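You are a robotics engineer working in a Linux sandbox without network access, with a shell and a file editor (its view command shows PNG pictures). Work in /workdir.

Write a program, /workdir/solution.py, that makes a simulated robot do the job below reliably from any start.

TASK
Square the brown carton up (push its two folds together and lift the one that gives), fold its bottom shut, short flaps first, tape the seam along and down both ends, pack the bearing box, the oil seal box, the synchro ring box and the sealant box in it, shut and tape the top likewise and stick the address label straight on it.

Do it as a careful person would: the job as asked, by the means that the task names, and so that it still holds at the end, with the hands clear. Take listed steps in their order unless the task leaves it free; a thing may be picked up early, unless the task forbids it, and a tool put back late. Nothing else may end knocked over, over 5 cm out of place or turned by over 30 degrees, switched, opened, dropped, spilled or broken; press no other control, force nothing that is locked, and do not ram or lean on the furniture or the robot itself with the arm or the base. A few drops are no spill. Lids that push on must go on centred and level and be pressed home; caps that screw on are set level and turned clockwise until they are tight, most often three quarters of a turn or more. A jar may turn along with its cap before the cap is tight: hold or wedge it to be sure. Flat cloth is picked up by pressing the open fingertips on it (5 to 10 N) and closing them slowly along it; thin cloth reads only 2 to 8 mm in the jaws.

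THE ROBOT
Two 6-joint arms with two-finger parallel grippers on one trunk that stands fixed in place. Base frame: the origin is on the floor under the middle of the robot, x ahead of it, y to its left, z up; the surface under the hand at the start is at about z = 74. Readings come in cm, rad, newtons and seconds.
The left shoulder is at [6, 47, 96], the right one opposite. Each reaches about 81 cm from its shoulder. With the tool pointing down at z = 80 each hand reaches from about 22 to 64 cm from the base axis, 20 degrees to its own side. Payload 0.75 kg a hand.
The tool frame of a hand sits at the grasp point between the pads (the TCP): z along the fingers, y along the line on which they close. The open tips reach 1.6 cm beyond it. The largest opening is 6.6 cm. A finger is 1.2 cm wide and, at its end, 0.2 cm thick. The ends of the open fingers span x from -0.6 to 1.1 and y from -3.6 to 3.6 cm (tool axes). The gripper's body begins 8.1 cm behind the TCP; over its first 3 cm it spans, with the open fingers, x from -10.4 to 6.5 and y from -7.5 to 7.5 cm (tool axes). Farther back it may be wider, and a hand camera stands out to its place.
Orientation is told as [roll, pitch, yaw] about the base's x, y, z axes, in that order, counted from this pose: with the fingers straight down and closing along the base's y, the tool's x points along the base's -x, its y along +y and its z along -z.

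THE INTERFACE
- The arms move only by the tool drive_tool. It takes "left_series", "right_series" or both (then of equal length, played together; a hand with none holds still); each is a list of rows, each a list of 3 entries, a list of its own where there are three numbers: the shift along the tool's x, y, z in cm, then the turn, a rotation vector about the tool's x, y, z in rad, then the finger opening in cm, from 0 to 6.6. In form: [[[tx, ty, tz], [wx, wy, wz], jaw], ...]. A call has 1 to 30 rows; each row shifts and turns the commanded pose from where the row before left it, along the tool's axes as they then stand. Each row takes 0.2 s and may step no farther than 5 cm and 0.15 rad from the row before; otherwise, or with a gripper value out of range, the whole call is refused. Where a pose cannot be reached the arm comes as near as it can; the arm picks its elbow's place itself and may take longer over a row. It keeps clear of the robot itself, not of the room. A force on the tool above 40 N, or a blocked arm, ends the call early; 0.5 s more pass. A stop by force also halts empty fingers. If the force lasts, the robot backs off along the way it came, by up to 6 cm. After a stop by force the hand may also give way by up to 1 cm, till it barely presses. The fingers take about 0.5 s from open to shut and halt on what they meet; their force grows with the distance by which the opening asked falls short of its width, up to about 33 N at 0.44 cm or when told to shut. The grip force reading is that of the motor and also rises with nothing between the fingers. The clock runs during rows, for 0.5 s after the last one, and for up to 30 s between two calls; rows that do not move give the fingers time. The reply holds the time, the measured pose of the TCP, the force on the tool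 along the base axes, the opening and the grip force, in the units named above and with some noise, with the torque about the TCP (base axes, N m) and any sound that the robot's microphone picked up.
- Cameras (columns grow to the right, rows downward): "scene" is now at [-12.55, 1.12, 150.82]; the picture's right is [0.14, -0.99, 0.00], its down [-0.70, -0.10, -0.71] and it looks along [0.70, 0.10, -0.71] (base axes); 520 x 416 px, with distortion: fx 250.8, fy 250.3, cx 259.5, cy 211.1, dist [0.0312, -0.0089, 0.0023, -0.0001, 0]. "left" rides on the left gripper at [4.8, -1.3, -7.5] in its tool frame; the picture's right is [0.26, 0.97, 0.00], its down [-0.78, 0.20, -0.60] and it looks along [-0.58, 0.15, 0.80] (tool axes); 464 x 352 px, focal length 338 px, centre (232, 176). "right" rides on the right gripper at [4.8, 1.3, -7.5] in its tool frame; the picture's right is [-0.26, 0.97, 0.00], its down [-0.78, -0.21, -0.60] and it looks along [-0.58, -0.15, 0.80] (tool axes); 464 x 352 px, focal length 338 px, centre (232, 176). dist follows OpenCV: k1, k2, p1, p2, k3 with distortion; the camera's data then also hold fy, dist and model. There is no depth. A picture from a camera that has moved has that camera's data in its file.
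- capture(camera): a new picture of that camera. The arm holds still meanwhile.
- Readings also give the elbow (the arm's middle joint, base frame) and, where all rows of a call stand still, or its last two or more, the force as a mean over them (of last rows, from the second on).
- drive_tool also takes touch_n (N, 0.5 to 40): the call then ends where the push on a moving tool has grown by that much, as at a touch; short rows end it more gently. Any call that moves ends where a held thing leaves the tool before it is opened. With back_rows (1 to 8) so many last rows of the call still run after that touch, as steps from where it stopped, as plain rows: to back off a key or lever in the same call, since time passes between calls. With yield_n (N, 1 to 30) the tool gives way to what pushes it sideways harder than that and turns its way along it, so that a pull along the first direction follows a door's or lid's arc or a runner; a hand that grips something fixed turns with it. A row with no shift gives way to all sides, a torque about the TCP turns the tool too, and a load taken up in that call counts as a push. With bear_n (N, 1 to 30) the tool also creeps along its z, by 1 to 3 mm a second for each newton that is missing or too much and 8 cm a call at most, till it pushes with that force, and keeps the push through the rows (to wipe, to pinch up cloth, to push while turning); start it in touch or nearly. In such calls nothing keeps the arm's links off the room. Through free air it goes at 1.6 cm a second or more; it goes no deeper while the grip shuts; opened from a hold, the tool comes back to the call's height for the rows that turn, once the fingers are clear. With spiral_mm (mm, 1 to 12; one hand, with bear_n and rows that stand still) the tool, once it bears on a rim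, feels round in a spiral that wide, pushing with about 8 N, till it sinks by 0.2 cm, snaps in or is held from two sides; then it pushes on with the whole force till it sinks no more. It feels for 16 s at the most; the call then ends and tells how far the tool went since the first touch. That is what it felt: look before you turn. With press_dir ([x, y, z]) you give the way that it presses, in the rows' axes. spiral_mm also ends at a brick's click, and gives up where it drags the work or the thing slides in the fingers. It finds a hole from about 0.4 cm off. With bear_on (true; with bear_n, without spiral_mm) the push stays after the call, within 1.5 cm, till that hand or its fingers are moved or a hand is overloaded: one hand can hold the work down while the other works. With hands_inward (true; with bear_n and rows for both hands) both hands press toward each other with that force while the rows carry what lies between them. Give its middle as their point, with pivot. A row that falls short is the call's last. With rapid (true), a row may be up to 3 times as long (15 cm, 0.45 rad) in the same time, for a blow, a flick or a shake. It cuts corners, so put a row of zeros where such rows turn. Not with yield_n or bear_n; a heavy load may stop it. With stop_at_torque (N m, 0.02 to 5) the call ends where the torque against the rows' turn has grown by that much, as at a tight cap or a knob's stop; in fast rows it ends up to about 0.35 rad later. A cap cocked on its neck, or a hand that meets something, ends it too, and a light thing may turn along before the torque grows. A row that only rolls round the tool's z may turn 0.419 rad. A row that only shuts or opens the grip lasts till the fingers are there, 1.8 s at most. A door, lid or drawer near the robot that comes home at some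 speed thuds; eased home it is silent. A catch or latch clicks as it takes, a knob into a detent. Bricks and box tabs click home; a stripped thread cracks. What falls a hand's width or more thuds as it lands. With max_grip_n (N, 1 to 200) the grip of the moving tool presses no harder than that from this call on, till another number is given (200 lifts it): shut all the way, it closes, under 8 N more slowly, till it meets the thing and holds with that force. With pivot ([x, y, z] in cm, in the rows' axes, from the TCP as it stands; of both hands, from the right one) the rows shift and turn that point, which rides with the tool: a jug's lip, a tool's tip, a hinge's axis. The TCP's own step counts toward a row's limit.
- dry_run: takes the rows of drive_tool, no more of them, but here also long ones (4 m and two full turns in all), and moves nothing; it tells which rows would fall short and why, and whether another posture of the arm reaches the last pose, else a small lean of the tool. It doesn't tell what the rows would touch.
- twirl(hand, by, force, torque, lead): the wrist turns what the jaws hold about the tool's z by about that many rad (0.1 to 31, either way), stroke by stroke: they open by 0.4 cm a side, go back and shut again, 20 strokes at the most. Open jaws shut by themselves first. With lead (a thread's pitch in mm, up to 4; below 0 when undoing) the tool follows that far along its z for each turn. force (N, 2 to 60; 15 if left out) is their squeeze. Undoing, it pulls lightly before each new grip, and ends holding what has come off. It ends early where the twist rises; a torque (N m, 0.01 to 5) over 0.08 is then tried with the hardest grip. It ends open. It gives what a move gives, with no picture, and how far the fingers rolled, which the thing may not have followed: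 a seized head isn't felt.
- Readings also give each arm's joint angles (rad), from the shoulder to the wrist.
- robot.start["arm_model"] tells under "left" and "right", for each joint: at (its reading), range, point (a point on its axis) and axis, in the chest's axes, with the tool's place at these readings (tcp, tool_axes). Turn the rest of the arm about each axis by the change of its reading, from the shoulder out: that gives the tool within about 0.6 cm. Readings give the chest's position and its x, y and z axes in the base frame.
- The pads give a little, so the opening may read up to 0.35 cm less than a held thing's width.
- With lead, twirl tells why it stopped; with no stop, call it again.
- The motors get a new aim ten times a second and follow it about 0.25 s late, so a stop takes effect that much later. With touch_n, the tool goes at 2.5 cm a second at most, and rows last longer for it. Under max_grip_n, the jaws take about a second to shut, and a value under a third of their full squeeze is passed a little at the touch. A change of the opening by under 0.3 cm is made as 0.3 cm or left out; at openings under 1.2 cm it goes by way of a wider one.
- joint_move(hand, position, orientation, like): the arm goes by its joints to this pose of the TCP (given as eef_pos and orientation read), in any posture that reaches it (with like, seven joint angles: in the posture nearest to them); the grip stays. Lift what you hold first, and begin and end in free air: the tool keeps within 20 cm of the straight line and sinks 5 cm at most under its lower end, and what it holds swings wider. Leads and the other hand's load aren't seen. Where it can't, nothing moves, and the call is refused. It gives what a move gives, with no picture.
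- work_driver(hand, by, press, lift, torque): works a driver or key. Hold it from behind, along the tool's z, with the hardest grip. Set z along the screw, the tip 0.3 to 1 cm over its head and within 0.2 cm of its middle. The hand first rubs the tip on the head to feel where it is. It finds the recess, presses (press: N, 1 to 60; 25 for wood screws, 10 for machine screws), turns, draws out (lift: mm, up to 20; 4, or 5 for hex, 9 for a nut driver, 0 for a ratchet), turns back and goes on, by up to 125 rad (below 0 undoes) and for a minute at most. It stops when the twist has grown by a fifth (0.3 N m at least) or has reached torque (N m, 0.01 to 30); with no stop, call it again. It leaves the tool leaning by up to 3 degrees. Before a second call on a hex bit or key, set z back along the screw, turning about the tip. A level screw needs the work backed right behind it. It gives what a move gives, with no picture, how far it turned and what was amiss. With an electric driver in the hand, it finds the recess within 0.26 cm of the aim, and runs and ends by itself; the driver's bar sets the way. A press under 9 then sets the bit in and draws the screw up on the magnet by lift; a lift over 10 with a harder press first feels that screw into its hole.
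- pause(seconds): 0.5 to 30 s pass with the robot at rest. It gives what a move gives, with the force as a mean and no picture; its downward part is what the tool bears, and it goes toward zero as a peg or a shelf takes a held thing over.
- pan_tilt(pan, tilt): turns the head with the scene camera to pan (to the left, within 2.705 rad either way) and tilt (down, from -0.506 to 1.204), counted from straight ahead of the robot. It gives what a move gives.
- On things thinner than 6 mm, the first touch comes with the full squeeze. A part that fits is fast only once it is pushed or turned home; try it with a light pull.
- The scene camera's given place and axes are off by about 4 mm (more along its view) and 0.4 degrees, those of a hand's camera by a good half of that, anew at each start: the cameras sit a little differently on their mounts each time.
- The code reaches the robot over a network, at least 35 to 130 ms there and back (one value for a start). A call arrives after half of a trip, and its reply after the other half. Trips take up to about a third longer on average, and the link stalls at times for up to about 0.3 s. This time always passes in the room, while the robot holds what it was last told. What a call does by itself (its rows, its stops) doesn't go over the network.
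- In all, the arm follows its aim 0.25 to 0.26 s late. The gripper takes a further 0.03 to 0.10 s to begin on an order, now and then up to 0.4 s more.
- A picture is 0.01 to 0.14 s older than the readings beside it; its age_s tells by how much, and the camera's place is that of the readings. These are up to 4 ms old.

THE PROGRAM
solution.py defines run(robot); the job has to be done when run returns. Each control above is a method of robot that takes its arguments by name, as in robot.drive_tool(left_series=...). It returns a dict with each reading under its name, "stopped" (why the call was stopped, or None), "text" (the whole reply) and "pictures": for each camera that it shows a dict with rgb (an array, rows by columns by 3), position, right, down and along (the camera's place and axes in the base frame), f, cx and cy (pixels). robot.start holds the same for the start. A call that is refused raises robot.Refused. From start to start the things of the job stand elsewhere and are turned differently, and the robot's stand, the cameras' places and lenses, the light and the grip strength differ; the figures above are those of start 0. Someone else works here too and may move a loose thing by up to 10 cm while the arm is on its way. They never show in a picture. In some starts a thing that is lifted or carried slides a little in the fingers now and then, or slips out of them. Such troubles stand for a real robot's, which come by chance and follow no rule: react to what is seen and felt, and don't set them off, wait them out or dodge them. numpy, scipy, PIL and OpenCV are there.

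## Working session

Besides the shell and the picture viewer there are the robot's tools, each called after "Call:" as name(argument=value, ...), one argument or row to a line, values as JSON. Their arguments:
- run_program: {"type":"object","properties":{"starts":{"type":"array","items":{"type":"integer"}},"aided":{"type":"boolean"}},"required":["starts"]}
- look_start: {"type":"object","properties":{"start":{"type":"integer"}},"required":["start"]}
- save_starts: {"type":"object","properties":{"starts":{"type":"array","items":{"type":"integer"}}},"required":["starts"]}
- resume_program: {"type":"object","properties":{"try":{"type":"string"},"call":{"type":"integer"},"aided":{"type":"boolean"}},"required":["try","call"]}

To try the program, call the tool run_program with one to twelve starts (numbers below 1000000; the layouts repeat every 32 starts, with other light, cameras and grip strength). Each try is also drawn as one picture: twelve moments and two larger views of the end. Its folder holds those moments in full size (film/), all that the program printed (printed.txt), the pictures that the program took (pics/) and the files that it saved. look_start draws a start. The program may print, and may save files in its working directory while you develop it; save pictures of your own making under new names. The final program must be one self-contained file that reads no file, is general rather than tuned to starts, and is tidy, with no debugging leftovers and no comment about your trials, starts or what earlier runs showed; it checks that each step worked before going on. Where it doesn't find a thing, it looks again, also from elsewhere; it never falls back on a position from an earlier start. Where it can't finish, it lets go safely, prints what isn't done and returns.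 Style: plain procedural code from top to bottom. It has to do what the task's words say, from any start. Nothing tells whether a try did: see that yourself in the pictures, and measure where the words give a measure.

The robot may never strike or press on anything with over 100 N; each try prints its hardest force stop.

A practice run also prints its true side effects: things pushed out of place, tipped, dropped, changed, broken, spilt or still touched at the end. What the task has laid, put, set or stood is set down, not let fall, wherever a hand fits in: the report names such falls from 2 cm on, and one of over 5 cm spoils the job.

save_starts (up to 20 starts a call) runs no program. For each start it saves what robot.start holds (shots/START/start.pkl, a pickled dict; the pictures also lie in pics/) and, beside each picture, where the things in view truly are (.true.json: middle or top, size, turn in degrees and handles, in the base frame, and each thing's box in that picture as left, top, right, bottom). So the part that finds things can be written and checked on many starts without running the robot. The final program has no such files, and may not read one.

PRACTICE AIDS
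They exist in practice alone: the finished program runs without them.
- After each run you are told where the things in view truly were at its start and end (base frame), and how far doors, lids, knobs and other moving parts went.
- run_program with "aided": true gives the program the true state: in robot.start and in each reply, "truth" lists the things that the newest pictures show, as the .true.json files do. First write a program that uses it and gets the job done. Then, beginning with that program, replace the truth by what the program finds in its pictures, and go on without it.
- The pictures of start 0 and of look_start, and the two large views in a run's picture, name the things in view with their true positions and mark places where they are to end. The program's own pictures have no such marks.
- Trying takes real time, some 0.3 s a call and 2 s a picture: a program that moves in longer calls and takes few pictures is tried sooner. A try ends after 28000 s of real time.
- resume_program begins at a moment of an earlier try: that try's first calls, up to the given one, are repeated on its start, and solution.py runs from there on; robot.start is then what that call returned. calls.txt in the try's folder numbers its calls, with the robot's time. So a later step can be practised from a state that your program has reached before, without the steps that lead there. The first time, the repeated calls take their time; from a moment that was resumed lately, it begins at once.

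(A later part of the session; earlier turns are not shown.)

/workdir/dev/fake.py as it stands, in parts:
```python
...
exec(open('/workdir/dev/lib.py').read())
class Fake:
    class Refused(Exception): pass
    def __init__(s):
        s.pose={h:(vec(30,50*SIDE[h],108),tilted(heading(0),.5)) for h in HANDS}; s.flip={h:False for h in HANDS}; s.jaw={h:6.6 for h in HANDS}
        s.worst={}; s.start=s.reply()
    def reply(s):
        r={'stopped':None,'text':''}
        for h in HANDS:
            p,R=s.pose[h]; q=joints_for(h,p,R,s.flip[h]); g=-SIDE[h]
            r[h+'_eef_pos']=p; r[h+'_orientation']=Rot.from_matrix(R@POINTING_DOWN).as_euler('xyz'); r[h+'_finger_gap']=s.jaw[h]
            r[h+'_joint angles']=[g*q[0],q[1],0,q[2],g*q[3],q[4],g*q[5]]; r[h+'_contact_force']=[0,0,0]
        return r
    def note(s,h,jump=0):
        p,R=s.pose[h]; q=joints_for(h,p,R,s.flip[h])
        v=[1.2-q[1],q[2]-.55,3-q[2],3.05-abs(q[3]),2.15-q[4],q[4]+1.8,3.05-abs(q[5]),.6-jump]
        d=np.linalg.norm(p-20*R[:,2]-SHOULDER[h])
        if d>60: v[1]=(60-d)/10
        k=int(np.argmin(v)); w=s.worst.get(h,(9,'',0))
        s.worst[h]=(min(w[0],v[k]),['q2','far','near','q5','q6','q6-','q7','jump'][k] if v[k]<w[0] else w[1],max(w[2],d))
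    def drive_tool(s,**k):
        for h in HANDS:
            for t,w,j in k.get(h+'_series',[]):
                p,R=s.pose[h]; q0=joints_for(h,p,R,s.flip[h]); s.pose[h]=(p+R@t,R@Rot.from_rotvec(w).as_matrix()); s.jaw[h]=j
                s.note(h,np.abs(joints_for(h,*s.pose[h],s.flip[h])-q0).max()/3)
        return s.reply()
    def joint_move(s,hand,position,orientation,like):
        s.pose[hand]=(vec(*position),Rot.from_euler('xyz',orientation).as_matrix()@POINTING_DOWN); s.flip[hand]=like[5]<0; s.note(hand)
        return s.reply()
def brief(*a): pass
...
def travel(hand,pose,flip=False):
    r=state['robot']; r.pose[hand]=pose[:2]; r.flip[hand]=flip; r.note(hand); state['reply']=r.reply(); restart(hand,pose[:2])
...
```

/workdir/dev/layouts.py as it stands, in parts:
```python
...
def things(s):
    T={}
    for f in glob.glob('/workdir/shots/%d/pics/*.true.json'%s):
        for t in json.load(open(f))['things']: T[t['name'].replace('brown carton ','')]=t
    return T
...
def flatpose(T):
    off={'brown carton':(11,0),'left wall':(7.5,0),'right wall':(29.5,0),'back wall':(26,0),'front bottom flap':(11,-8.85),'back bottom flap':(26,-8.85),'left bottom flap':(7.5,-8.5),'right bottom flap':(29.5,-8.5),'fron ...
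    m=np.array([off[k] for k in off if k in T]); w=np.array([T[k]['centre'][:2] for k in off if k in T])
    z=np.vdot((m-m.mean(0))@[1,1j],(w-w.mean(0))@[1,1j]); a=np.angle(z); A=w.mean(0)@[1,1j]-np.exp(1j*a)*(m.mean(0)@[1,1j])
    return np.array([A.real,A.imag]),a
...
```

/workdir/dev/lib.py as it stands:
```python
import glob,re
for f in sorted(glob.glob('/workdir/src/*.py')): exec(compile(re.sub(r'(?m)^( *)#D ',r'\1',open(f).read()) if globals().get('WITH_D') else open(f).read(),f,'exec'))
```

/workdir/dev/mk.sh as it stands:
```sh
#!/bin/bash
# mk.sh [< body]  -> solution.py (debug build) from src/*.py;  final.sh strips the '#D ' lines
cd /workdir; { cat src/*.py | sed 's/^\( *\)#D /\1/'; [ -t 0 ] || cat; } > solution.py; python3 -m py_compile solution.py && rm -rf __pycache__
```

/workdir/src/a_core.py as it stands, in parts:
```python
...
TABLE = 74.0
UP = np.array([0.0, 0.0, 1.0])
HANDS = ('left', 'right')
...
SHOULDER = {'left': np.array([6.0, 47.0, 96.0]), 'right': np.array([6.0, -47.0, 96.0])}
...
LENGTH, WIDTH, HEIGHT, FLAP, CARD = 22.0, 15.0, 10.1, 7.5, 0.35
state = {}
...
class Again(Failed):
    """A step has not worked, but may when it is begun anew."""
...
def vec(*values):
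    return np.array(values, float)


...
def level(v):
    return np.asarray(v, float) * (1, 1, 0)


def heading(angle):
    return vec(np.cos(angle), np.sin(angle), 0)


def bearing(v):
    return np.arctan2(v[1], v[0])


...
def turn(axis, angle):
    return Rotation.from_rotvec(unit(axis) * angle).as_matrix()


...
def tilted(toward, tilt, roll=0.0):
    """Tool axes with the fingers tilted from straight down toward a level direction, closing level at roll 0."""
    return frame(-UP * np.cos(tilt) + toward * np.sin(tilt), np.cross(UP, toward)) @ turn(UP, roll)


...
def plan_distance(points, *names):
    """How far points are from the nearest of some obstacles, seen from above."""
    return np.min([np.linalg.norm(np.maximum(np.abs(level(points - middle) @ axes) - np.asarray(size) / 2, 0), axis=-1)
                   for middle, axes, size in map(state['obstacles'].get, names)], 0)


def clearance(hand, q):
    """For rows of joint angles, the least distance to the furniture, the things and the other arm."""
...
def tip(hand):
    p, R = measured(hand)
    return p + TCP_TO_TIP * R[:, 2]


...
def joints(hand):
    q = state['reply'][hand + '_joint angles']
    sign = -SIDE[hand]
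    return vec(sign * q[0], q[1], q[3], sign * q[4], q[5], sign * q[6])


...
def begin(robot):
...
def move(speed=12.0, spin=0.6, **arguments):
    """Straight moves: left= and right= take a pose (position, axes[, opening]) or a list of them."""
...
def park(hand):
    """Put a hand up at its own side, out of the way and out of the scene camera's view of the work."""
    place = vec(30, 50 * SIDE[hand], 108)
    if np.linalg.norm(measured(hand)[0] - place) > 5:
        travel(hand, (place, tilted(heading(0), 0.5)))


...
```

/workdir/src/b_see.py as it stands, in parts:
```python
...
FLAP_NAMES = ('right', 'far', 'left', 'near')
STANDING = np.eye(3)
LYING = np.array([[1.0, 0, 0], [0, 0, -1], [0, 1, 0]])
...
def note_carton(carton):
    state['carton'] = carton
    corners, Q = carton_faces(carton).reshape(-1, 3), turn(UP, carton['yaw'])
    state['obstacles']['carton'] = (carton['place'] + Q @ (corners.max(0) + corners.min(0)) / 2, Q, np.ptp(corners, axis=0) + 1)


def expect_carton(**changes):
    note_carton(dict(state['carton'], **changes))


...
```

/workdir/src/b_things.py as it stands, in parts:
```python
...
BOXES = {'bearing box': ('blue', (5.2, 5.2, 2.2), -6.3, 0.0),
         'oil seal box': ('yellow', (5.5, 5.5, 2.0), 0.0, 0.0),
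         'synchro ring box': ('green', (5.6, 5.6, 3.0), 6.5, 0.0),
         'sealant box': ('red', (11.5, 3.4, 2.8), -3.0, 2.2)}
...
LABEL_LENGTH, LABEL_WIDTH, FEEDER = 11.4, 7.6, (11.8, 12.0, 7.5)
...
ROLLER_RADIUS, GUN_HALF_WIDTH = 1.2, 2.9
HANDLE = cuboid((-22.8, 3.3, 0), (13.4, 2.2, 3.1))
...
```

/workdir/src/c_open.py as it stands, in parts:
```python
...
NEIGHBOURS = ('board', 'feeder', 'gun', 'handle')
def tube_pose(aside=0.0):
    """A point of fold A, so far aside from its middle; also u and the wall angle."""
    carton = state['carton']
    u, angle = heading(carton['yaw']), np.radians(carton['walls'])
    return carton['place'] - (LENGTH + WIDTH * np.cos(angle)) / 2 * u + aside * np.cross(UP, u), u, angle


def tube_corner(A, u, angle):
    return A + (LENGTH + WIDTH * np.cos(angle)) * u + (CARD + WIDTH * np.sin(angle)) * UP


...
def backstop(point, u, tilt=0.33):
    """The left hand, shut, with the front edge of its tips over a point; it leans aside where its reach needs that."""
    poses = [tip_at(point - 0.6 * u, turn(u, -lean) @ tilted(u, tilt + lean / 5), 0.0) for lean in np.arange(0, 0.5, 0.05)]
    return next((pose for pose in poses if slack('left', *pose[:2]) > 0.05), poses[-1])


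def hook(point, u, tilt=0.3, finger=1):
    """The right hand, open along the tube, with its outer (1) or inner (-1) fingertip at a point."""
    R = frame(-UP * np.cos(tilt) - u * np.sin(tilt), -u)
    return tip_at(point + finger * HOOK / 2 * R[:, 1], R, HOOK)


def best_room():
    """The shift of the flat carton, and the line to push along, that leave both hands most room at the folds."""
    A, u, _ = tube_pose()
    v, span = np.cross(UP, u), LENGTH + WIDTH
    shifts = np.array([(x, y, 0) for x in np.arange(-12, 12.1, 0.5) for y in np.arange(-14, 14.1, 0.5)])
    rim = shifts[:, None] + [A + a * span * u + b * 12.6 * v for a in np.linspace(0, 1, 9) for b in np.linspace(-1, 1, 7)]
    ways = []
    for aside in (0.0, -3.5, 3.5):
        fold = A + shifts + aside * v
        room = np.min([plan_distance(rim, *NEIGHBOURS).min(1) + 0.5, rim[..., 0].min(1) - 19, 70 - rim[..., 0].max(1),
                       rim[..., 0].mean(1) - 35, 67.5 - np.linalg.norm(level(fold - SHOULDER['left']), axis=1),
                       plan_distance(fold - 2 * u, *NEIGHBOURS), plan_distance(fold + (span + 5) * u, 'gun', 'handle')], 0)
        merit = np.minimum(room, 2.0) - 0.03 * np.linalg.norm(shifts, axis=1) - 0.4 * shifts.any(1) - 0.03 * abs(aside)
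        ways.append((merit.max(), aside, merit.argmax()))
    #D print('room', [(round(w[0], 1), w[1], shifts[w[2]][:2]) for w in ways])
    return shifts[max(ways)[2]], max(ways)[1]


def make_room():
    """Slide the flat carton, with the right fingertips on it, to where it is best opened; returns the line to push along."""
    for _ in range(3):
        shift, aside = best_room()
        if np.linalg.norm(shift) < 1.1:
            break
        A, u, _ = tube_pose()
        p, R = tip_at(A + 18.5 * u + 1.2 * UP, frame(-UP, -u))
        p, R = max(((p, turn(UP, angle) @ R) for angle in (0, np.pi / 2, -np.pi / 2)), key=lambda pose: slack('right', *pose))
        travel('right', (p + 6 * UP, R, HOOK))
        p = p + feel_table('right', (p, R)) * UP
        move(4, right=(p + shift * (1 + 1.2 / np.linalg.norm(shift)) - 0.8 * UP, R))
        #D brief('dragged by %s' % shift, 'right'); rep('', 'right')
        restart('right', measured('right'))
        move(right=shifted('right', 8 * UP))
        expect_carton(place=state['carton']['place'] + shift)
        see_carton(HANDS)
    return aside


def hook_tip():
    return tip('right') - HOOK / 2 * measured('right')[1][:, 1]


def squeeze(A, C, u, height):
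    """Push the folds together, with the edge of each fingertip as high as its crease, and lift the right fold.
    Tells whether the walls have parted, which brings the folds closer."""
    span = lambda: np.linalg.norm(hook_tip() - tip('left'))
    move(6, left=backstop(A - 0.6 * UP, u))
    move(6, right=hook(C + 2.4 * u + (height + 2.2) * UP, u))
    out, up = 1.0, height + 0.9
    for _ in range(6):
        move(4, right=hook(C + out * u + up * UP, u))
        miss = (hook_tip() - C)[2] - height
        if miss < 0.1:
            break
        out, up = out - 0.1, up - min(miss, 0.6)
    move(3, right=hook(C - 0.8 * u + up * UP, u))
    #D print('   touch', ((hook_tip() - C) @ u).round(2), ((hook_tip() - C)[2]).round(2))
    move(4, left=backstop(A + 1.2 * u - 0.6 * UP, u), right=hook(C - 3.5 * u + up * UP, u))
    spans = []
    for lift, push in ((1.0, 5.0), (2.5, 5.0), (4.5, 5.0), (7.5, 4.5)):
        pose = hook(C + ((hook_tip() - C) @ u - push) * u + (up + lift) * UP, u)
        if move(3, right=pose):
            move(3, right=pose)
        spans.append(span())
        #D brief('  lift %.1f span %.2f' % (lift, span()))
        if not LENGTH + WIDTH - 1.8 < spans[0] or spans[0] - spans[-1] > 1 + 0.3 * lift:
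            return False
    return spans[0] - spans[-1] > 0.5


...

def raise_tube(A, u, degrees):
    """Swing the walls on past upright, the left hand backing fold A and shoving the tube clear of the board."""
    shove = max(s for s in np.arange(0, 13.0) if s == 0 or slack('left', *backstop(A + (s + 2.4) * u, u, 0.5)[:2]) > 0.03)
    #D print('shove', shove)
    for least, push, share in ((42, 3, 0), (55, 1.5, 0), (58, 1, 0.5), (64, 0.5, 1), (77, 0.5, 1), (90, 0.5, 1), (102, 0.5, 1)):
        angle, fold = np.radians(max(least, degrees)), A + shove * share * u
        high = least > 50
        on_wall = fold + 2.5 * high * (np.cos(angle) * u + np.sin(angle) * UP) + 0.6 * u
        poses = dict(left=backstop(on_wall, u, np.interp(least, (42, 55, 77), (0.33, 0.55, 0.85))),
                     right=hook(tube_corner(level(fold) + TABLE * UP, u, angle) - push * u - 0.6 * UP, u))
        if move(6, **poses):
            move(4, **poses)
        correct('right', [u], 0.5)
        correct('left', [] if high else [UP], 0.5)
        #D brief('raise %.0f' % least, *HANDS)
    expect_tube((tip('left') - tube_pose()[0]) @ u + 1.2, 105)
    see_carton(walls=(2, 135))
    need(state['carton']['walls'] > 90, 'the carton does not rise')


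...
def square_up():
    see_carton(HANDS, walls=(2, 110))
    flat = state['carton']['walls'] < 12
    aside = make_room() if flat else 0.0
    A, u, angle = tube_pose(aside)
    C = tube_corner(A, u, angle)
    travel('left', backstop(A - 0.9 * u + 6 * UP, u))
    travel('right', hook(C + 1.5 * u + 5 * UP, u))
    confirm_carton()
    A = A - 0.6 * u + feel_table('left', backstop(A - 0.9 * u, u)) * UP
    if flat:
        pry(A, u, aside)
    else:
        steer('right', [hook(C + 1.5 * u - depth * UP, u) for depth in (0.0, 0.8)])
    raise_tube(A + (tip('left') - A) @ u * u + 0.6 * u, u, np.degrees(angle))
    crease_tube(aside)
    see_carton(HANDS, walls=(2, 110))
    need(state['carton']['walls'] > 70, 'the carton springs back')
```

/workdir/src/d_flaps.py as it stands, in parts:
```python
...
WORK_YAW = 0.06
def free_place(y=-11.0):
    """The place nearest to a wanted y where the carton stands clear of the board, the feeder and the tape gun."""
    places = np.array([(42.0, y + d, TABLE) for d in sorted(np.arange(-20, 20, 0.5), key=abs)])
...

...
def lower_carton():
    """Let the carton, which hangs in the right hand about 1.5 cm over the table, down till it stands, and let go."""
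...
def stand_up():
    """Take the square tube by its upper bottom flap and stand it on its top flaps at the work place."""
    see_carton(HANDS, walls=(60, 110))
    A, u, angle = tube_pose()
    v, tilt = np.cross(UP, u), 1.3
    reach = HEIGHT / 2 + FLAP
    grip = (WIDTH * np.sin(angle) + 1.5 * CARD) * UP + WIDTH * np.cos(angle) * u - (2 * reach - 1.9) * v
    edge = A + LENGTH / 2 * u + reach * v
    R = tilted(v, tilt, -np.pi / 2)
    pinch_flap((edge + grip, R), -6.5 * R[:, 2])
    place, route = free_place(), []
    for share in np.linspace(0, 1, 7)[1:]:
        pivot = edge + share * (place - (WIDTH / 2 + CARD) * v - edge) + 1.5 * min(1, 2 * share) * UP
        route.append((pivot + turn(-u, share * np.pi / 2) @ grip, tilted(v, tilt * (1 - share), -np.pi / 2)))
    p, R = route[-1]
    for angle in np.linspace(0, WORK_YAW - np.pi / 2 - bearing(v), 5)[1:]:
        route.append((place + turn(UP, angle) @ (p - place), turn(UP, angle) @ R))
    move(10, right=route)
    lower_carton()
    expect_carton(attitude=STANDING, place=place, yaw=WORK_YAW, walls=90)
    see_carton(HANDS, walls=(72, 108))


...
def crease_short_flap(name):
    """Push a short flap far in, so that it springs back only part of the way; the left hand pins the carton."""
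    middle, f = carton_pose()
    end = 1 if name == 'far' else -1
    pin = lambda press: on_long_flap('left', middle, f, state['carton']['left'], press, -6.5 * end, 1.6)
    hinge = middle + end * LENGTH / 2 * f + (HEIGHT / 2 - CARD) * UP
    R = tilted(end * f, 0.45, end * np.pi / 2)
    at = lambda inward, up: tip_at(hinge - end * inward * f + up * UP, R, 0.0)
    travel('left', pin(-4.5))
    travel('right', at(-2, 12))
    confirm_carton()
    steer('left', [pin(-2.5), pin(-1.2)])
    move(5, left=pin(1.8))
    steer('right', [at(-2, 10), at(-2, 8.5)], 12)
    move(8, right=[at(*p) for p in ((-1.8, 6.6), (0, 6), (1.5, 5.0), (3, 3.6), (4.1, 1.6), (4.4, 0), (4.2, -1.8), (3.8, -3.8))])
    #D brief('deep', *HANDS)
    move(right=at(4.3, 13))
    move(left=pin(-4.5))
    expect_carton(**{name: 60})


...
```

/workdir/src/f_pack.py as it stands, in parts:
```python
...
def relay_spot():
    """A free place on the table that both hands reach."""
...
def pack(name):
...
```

```bash
cd /workdir && python3 - <<'E'
s=open('src/c_open.py').read()
s=s.replace("turn(u, -lean) @ tilted(u, tilt + lean / 5)","turn(u, lean) @ tilted(u, tilt + lean / 5)")
a=s.index('def best_room'); b=s.index('def make_room')
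s=s[:a]+'''def best_room():
    """The shift of the flat carton, and the line to push along, that leave both hands most room at the folds.
    The right arm pushes hard enough only close to its shoulder."""
    A, u, _ = tube_pose()
    v, span = np.cross(UP, u), LENGTH + WIDTH
    shifts = np.array([(x, y, 0) for x in np.arange(-14, 12.1, 0.5) for y in np.arange(-14, 14.1, 0.5)])
    rim = shifts[:, None] + [A + a * span * u + b * 12.6 * v for a in np.linspace(0, 1, 9) for b in np.linspace(-1, 1, 7)]
    from_shoulder = lambda hand, points: np.linalg.norm(level(points - SHOULDER[hand]), axis=1)
    ways = []
    for aside in (0.0, -3.5, 3.5):
        fold = A + shifts + aside * v
        room = np.min([plan_distance(rim, *NEIGHBOURS).min(1) + 0.5, rim[..., 0].min(1) - 18.5, 70 - rim[..., 0].max(1),
                       rim[..., 0].mean(1) - 35, 59.5 - from_shoulder('left', fold - 7 * u - 4 * v),
                       0.4 * (47 - from_shoulder('right', fold + span * u)),
                       plan_distance(fold - 2 * u, *NEIGHBOURS), plan_distance(fold + (span + 5) * u, 'gun', 'handle')], 0)
        merit = np.minimum(room, 2.0) - 0.03 * np.linalg.norm(shifts, axis=1) - 0.5 * shifts.any(1) - 0.03 * abs(aside)
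        ways.append((merit.max(), aside, merit.argmax()))
    #D print('room', [(round(w[0], 1), w[1], shifts[w[2]][:2]) for w in ways])
    return shifts[max(ways)[2]], max(ways)[1]


'''+s[b:]
a=s.index('def squeeze'); b=s.index('def raise_tube')
s=s[:a]+'''def squeeze(A, C, u, height, tilt):
    """Push the folds together, with the edge of each fingertip as high as its crease, and lift the right fold.
    Tells whether the walls have parted, which brings the folds closer."""
    move(6, left=backstop(A - 0.35 * UP, u, tilt))
    up = height + 0.3
    for _ in range(6):
        move(5, right=[hook(C + out * u + up * UP, u) for out in (2.2, -0.9)])
        miss = (hook_tip() - C)[2] - height
        #D print('   touch', ((hook_tip() - C) @ u).round(2), ((hook_tip() - C)[2]).round(2))
        if abs(miss) < 0.09:
            break
        up -= 0.85 * miss
    spans = []
    for lift, push in ((0.0, 3.5), (1.0, 5.0), (2.5, 5.0), (4.5, 5.0), (7.8, 4.5)):
        pose = hook(C + ((hook_tip() - C) @ u - push) * u + (up + lift) * UP, u)
        if move(3, right=pose):
            move(3, right=pose)
        spans.append(np.linalg.norm(hook_tip() - tip('left')))
        #D brief('  lift %.1f span %.2f' % (lift, spans[-1]))
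        if spans[0] < LENGTH + WIDTH - 2 or spans[0] - spans[-1] > 1 + 0.3 * lift:
            return False
    return spans[1] - spans[-1] > 0.5


def pry(A, u, aside):
    """Squeeze the flat carton at one height after another, till it opens."""
    table = TABLE + feel_table('right', hook(level(tube_corner(*tube_pose(aside))) + TABLE * UP + 1.5 * u, u))
    for height, tilt in ((0.85, 0.33), (0.75, 0.4), (0.97, 0.33), (0.8, 0.26), (0.65, 0.48)):
        C = level(tube_corner(*tube_pose(aside))) + table * UP
        if squeeze(A, C, u, height, tilt):
            return
        move(6, right=[hook(C - 2.5 * u + 1.6 * UP, u), hook(C + 2 * u + 2.0 * UP, u)])
        see_carton()
    raise Again('the folds do not part')


'''+s[b:]
s=s.replace("    A = A - 0.6 * u + feel_table('left', backstop(A - 0.9 * u, u)) * UP\n","    A = A - 0.6 * u + feel_table('left', backstop(A - 0.9 * u, u)) * UP\n")
open('src/c_open.py','w').write(s)

s=open('src/d_flaps.py').read()
old=s[s.index("    place, route = free_place(), []"):s.index("    move(10, right=route)\n    lower_carton()\n    expect_carton(attitude=STANDING, place=place, yaw=WORK_YAW")]
new='''    place, route = free_place(), []
    turning = place - vec(1, 7, 0)
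    for share in np.linspace(0, 1, 7)[1:]:
        pivot = edge + share * (turning - (WIDTH / 2 + CARD) * v - edge) + 1.5 * min(1, 2 * share) * UP
        route.append((pivot + turn(-u, share * np.pi / 2) @ grip, tilted(v, tilt * (1 - share), -np.pi / 2)))
    p, R = route[-1]
    for share in np.linspace(0, 1, 7)[1:]:
        Q = turn(UP, min(1, 1.2 * share) * (WORK_YAW - np.pi / 2 - bearing(v)))
        route.append((turning + share ** 4 * (place - turning) + Q @ (p - turning), Q @ R))
'''
s=s.replace(old,new)
open('src/d_flaps.py','w').write(s)
E
cat > dev/dry.py <<'E'
# kinematic dry run of the whole job on the 32 layouts, with ideal sight
import sys; sys.path.insert(0,'/workdir/dev')
exec(open('/workdir/dev/fake.py').read().split('def brief')[0])
from layouts import things, flatpose
def setup(s):
    r=Fake(); begin(r); T=things(s); A,a=flatpose(T); u=heading(a); A=np.r_[A,TABLE]
    state.pop('gun home',None)
    c=dict.fromkeys(FLAP_NAMES+('lower',),0.0); c.update(walls=2.0,attitude=LYING,place=A+18.5*u,yaw=a); note_carton(c)
    g=T.get('red tape gun') or {'centre':(45,c['place'][1]-30,76.9),'yaw':0}
    G=turn(UP,np.radians(g['yaw'])); roller=vec(*g['centre'])+G@vec(14.15,-5.05,0); state['gun']=(roller,G)
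    state['obstacles']['gun'] = (roller + G @ vec(-7.4, 5.1, 0), G, (17.2, 12.6, 2 * GUN_HALF_WIDTH))
    state['obstacles']['handle'] = (roller + G @ HANDLE.mean((0, 1)), G, np.ptp(HANDLE, axis=(0, 1)))
    bx={n:(vec(*T[n]['centre'])+BOXES[n][1][2]/2*UP,np.radians(T[n]['yaw'])) for n in BOXES if n in T}
    b=T.get('order board') or {'centre':np.mean([v[0] for v in bx.values()],0),'yaw':T['bearing box']['yaw']-4}
    state['obstacles']['board']=(vec(*b['centre'][:2],76),turn(UP,np.radians(b['yaw'])),(20,26,4))
    l=T.get('address label') or {'centre':(63,b['centre'][1]-5,81.5),'yaw':-90}; al=heading(np.radians(l['yaw']+90))
    state['label']=(vec(*l['centre']),al)
    state['obstacles']['feeder']=(vec(*l['centre'])+2.6*al-3.75*UP,turn(UP,bearing(al)),FEEDER)
    state['bx']=bx
    return r
def see_carton(*a,**k): pass
def confirm_carton(): pass
def see_gun(*a): pass
def see_label(): pass
def watch_gun(): pass
def check_tape(): pass
def need(*a): pass
def feel_table(hand,pose,heights=0): move(**{hand:pose}); return 0.0
def see_held_gun(h): return h,1
def see_handle(h): return h,1
def see_box(n): return state['bx'].get(n) or list(state['bx'].values())[0]
def loose_box(*a): return 1
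def look(*a): return None
def in_carton(n): return True
def see_box_closely(h,n,top,yaw): return top,yaw
def find_label(p,z,reg,yaw=0): return vec(reg[0],reg[1],z),heading(yaw)
def seek(w,f,*a): return f(None)
def gap(h): return 2.2 if state.get('gg') is None else state['gg']
_squeeze=squeeze
def squeeze(*a): _squeeze(*a); return True
_relay=relay
def relay(n,top,yaw):
    sp=relay_spot(); _relay(n,top,yaw); state['bx'][n]=(sp+BOXES[n][1][2]*UP,bearing(state['goal']['left'][1][:,0])*0+0.3)
_raise=raise_tube
def raise_tube(A,u,d): _raise(A,u,d)
_jm=joint_move
def joint_move(h,q):
    q0=joints(h); c=clearance(h,q0+(q-q0)*np.linspace(0.15,0.85,12)[:,None]).min(); state['clr']=min(state.get('clr',9),c); _jm(h,q)
def fresh_top(): expect_carton(**dict.fromkeys(FLAP_NAMES,0.0))
STEPS=[('sq',square_up),('stand',stand_up),('fold',fold_flaps),('take',take_gun),('lay',lay_tape),('back',put_gun_back),('park',lambda:[park(h) for h in HANDS]),('tip',tip_on_end),('upr',set_upright),('splay',splay_long_flaps)]+[('p%d'%i,lambda n=n:pack(n)) for i,n in enumerate(BOXES)]+[('slide',slide_to_work_place),('fold2',fold_flaps),('park',lambda:[park(h) for h in HANDS]),('label',put_label_on),('press',press_label)]
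def dry(s,lim=0.0,only=None):
    r=setup(s); out=[]
    for name,fn in STEPS:
        r.worst={}; state['clr']=9
        try: fn()
        except Failed as e: out.append('%s FAIL %s'%(name,e))
        if only and name not in only: continue
        for h,w in r.worst.items():
            if w[0]<lim: out.append('%s:%s %s%.2f'%(name,h[0],w[1],w[0]))
        if state['clr']<0.5: out.append('%s:clr%.1f'%(name,state['clr']))
    return out
if __name__=='__main__':
    for s in (list(map(int,sys.argv[1:])) or range(32)): print(s,*dry(s),sep=' | ',flush=True)
E
time python3 dev/dry.py 2>&1 | cut -c1-330
```

```text
0 | fold:r far-0.07 | fold2:r q7-0.06
1 | fold:r far-0.07 | fold2:r q7-0.06
2 | fold:r far-0.07 | fold2:r q7-0.06
3 | stand:r near-0.04 | fold:r far-0.07 | fold2:r q7-0.06
4 | stand:r near-0.02 | fold:r far-0.07 | fold2:r q7-0.06
5 | fold:r far-0.07 | take:r q6-0.01 | fold2:r q7-0.06
6 | stand:r near-0.02 | fold FAIL the left arm does not reach [ 48. -15. 105.] | take:r q6-0.15 | back:r q6-0.02 | tip:l q2-0.16 | upr:r q7-0.03 | fold2:l far-0.67 | fold2:r jump-1.47 | label FAIL the left arm does not reach [ 42. -22.  92.] | label:clr-1.8 | press:clr-0.4
7 | fold:r far-0.07 | fold2:r q7-0.06
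8 | fold:r far-0.07 | fold2:r q7-0.06
9 | fold FAIL the left arm does not reach [ 48. -12. 105.] | take:r q6-0.17 | back:r q6-0.01 | tip:l q2-0.02 | p0:clr0.3 | p1:clr-0.9 | fold2:l far-0.44 | fold2:r jump-1.47 | label FAIL the left arm does not reach [ 42. -19.  92.] | label:clr-1.8 | press:clr0.1
10 | fold:r far-0.07 | fold2:r q7-0.06
11 | fold:r far-0.07 | fold2:r q7-0.06
12 | fold:r far-0.07 | take:r q6-0.03 | fold2:r q7-0.06
13 | fold:r far-0.07 | fold2:r q7-0.06
14 | stand:r near-0.01 | fold:r far-0.07 | fold2:r q7-0.06
15 | fold:r far-0.07 | fold2:r q7-0.06
16 | fold:r far-0.07 | fold2:r q7-0.06
17 | fold:r far-0.07 | fold2:r q7-0.06
18 | fold:l far-0.09 | take:r q6-0.08 | p3:clr-0.7 | fold2:l q2-0.05 | fold2:r jump-1.48
19 | fold:r far-0.07 | take:r q6-0.02 | fold2:r q7-0.06
20 | fold:r far-0.07 | take:r q6-0.00 | fold2:r q7-0.06
21 | fold:r far-0.07 | take:r q6-0.00 | fold2:r q7-0.06
22 | fold:r far-0.07 | fold2:r q7-0.06
23 | fold FAIL the left arm does not reach [ 48. -14. 105.] | take:r q6-0.19 | back:r q6-0.03 | tip:l q2-0.10 | upr:r q7-0.01 | p0 FAIL the right arm does not reach [32. 14. 84.] | p1 FAIL the right arm does not reach [32. 13. 83.] | fold2:l far-0.59 | fold2:r jump-1.47 | label FAIL the left arm does not reach [ 42. -21.  92.] |
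24 | fold:r far-0.07 | fold2:r q7-0.06
25 | fold:r far-0.07 | fold2:r q7-0.06
26 | fold FAIL the left arm does not reach [ 48. -11. 105.] | take:r q6-0.16 | p1:clr0.2 | p3:clr-0.1 | fold2:l far-0.36 | fold2:r jump-1.47 | label FAIL the left arm does not reach [ 42. -18.  92.] | label:clr-1.8 | press:clr0.3
27 | stand:r jump-1.00 | fold:r far-0.07 | take:r q6-0.01 | fold2:r q7-0.06
28 | stand FAIL the right arm does not reach [ 25. -35.  91.] | fold FAIL the left arm does not reach [ 44. -18. 100.] | take:r q6-0.15 | lay:r jump-1.49 | lay:l far-2.22 | back:r jump-1.38 | tip FAIL the left arm does not reach [ 50. -18.  89.] | splay FAIL the left arm does not reach [ 40. -17. 105.] | p0 FAIL the left arm doe
29 | fold:r far-0.07 | fold2:r q7-0.06
30 | fold:r far-0.07 | fold2:r q7-0.06
31 | fold:r far-0.07 | fold2:r q7-0.06
real	3m36.510s
user	3m34.188s
sys	0m1.403s
```

```bash
cd /workdir && python3 - <<'E'
s=open('src/d_flaps.py').read()
s=s.replace("    travel('right', at(-2, 12))\n","    travel('right', at(-2, 10.2))\n").replace("[at(-2, 10), at(-2, 8.5)], 12","[at(-2, 9.3), at(-2, 8.3)], 12")
open('src/d_flaps.py','w').write(s)
s=open('dev/fake.py').read()
s=s.replace("['q2','far','near','q5','q6','q6-','q7','jump'][k] if v[k]<w[0]","['q2','far','near','q5','q6','q6-','q7','jump'][k]+where() if v[k]<w[0]")
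s=s.replace("class Fake:","""import sys as _s
def where():
    f=_s._getframe(); o=''
    while f:
        n=f.f_code.co_filename
        if '/src/' in n and 'a_core' not in n and not o: o='@%s%d '%(n.split('/')[-1][0],f.f_lineno)
        f=f.f_back
    return o
class Fake:""")
open('dev/fake.py','w').write(s)
E
python3 dev/dry.py 0 27 18 3 | cut -c1-300; grep -n "" src/d_flaps.py | sed -n '196,204p'; dev/mk.sh <<E
LAST=3
E
```

```text
0 | fold:r q6@d165 -0.07 | fold2:r q7@d184 -0.06
27 | stand:r jump@d56 -1.00 | fold:r q6@d165 -0.07 | take:r q6@e34 -0.01 | fold2:r q7@d184 -0.06
18 | fold:l far@d191 -0.09 | take:r q6@e34 -0.08 | p3:clr-0.7 | fold2:l q2@d191 -0.05 | fold2:r jump@d184 -1.48
3 | stand:r near@d20 -0.04 | fold:r q6@d165 -0.07 | fold2:r q7@d184 -0.06
196:    """Fold the right long flap, then the left one, whose finger ends holding both."""
197:    middle, f = carton_pose()
198:    start = state['carton']['right']
199:    left = lambda degrees, press: on_long_flap('left', middle, f, degrees, press, -4, 1.9)
200:    right = lambda degrees, press, *face: on_long_flap('right', middle, f, degrees, press, 4, *face)
201:    travel('right', right(start, -5))
202:    steer('left', [left(42, -4), left(42, -2)])
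203:    steer('right', [right(start, -3), right(start, -1.5)])
204:    move(5, left=[left(42, 1), left(50, 2)], right=[right(start, 0), right(start, 1.5)])
```

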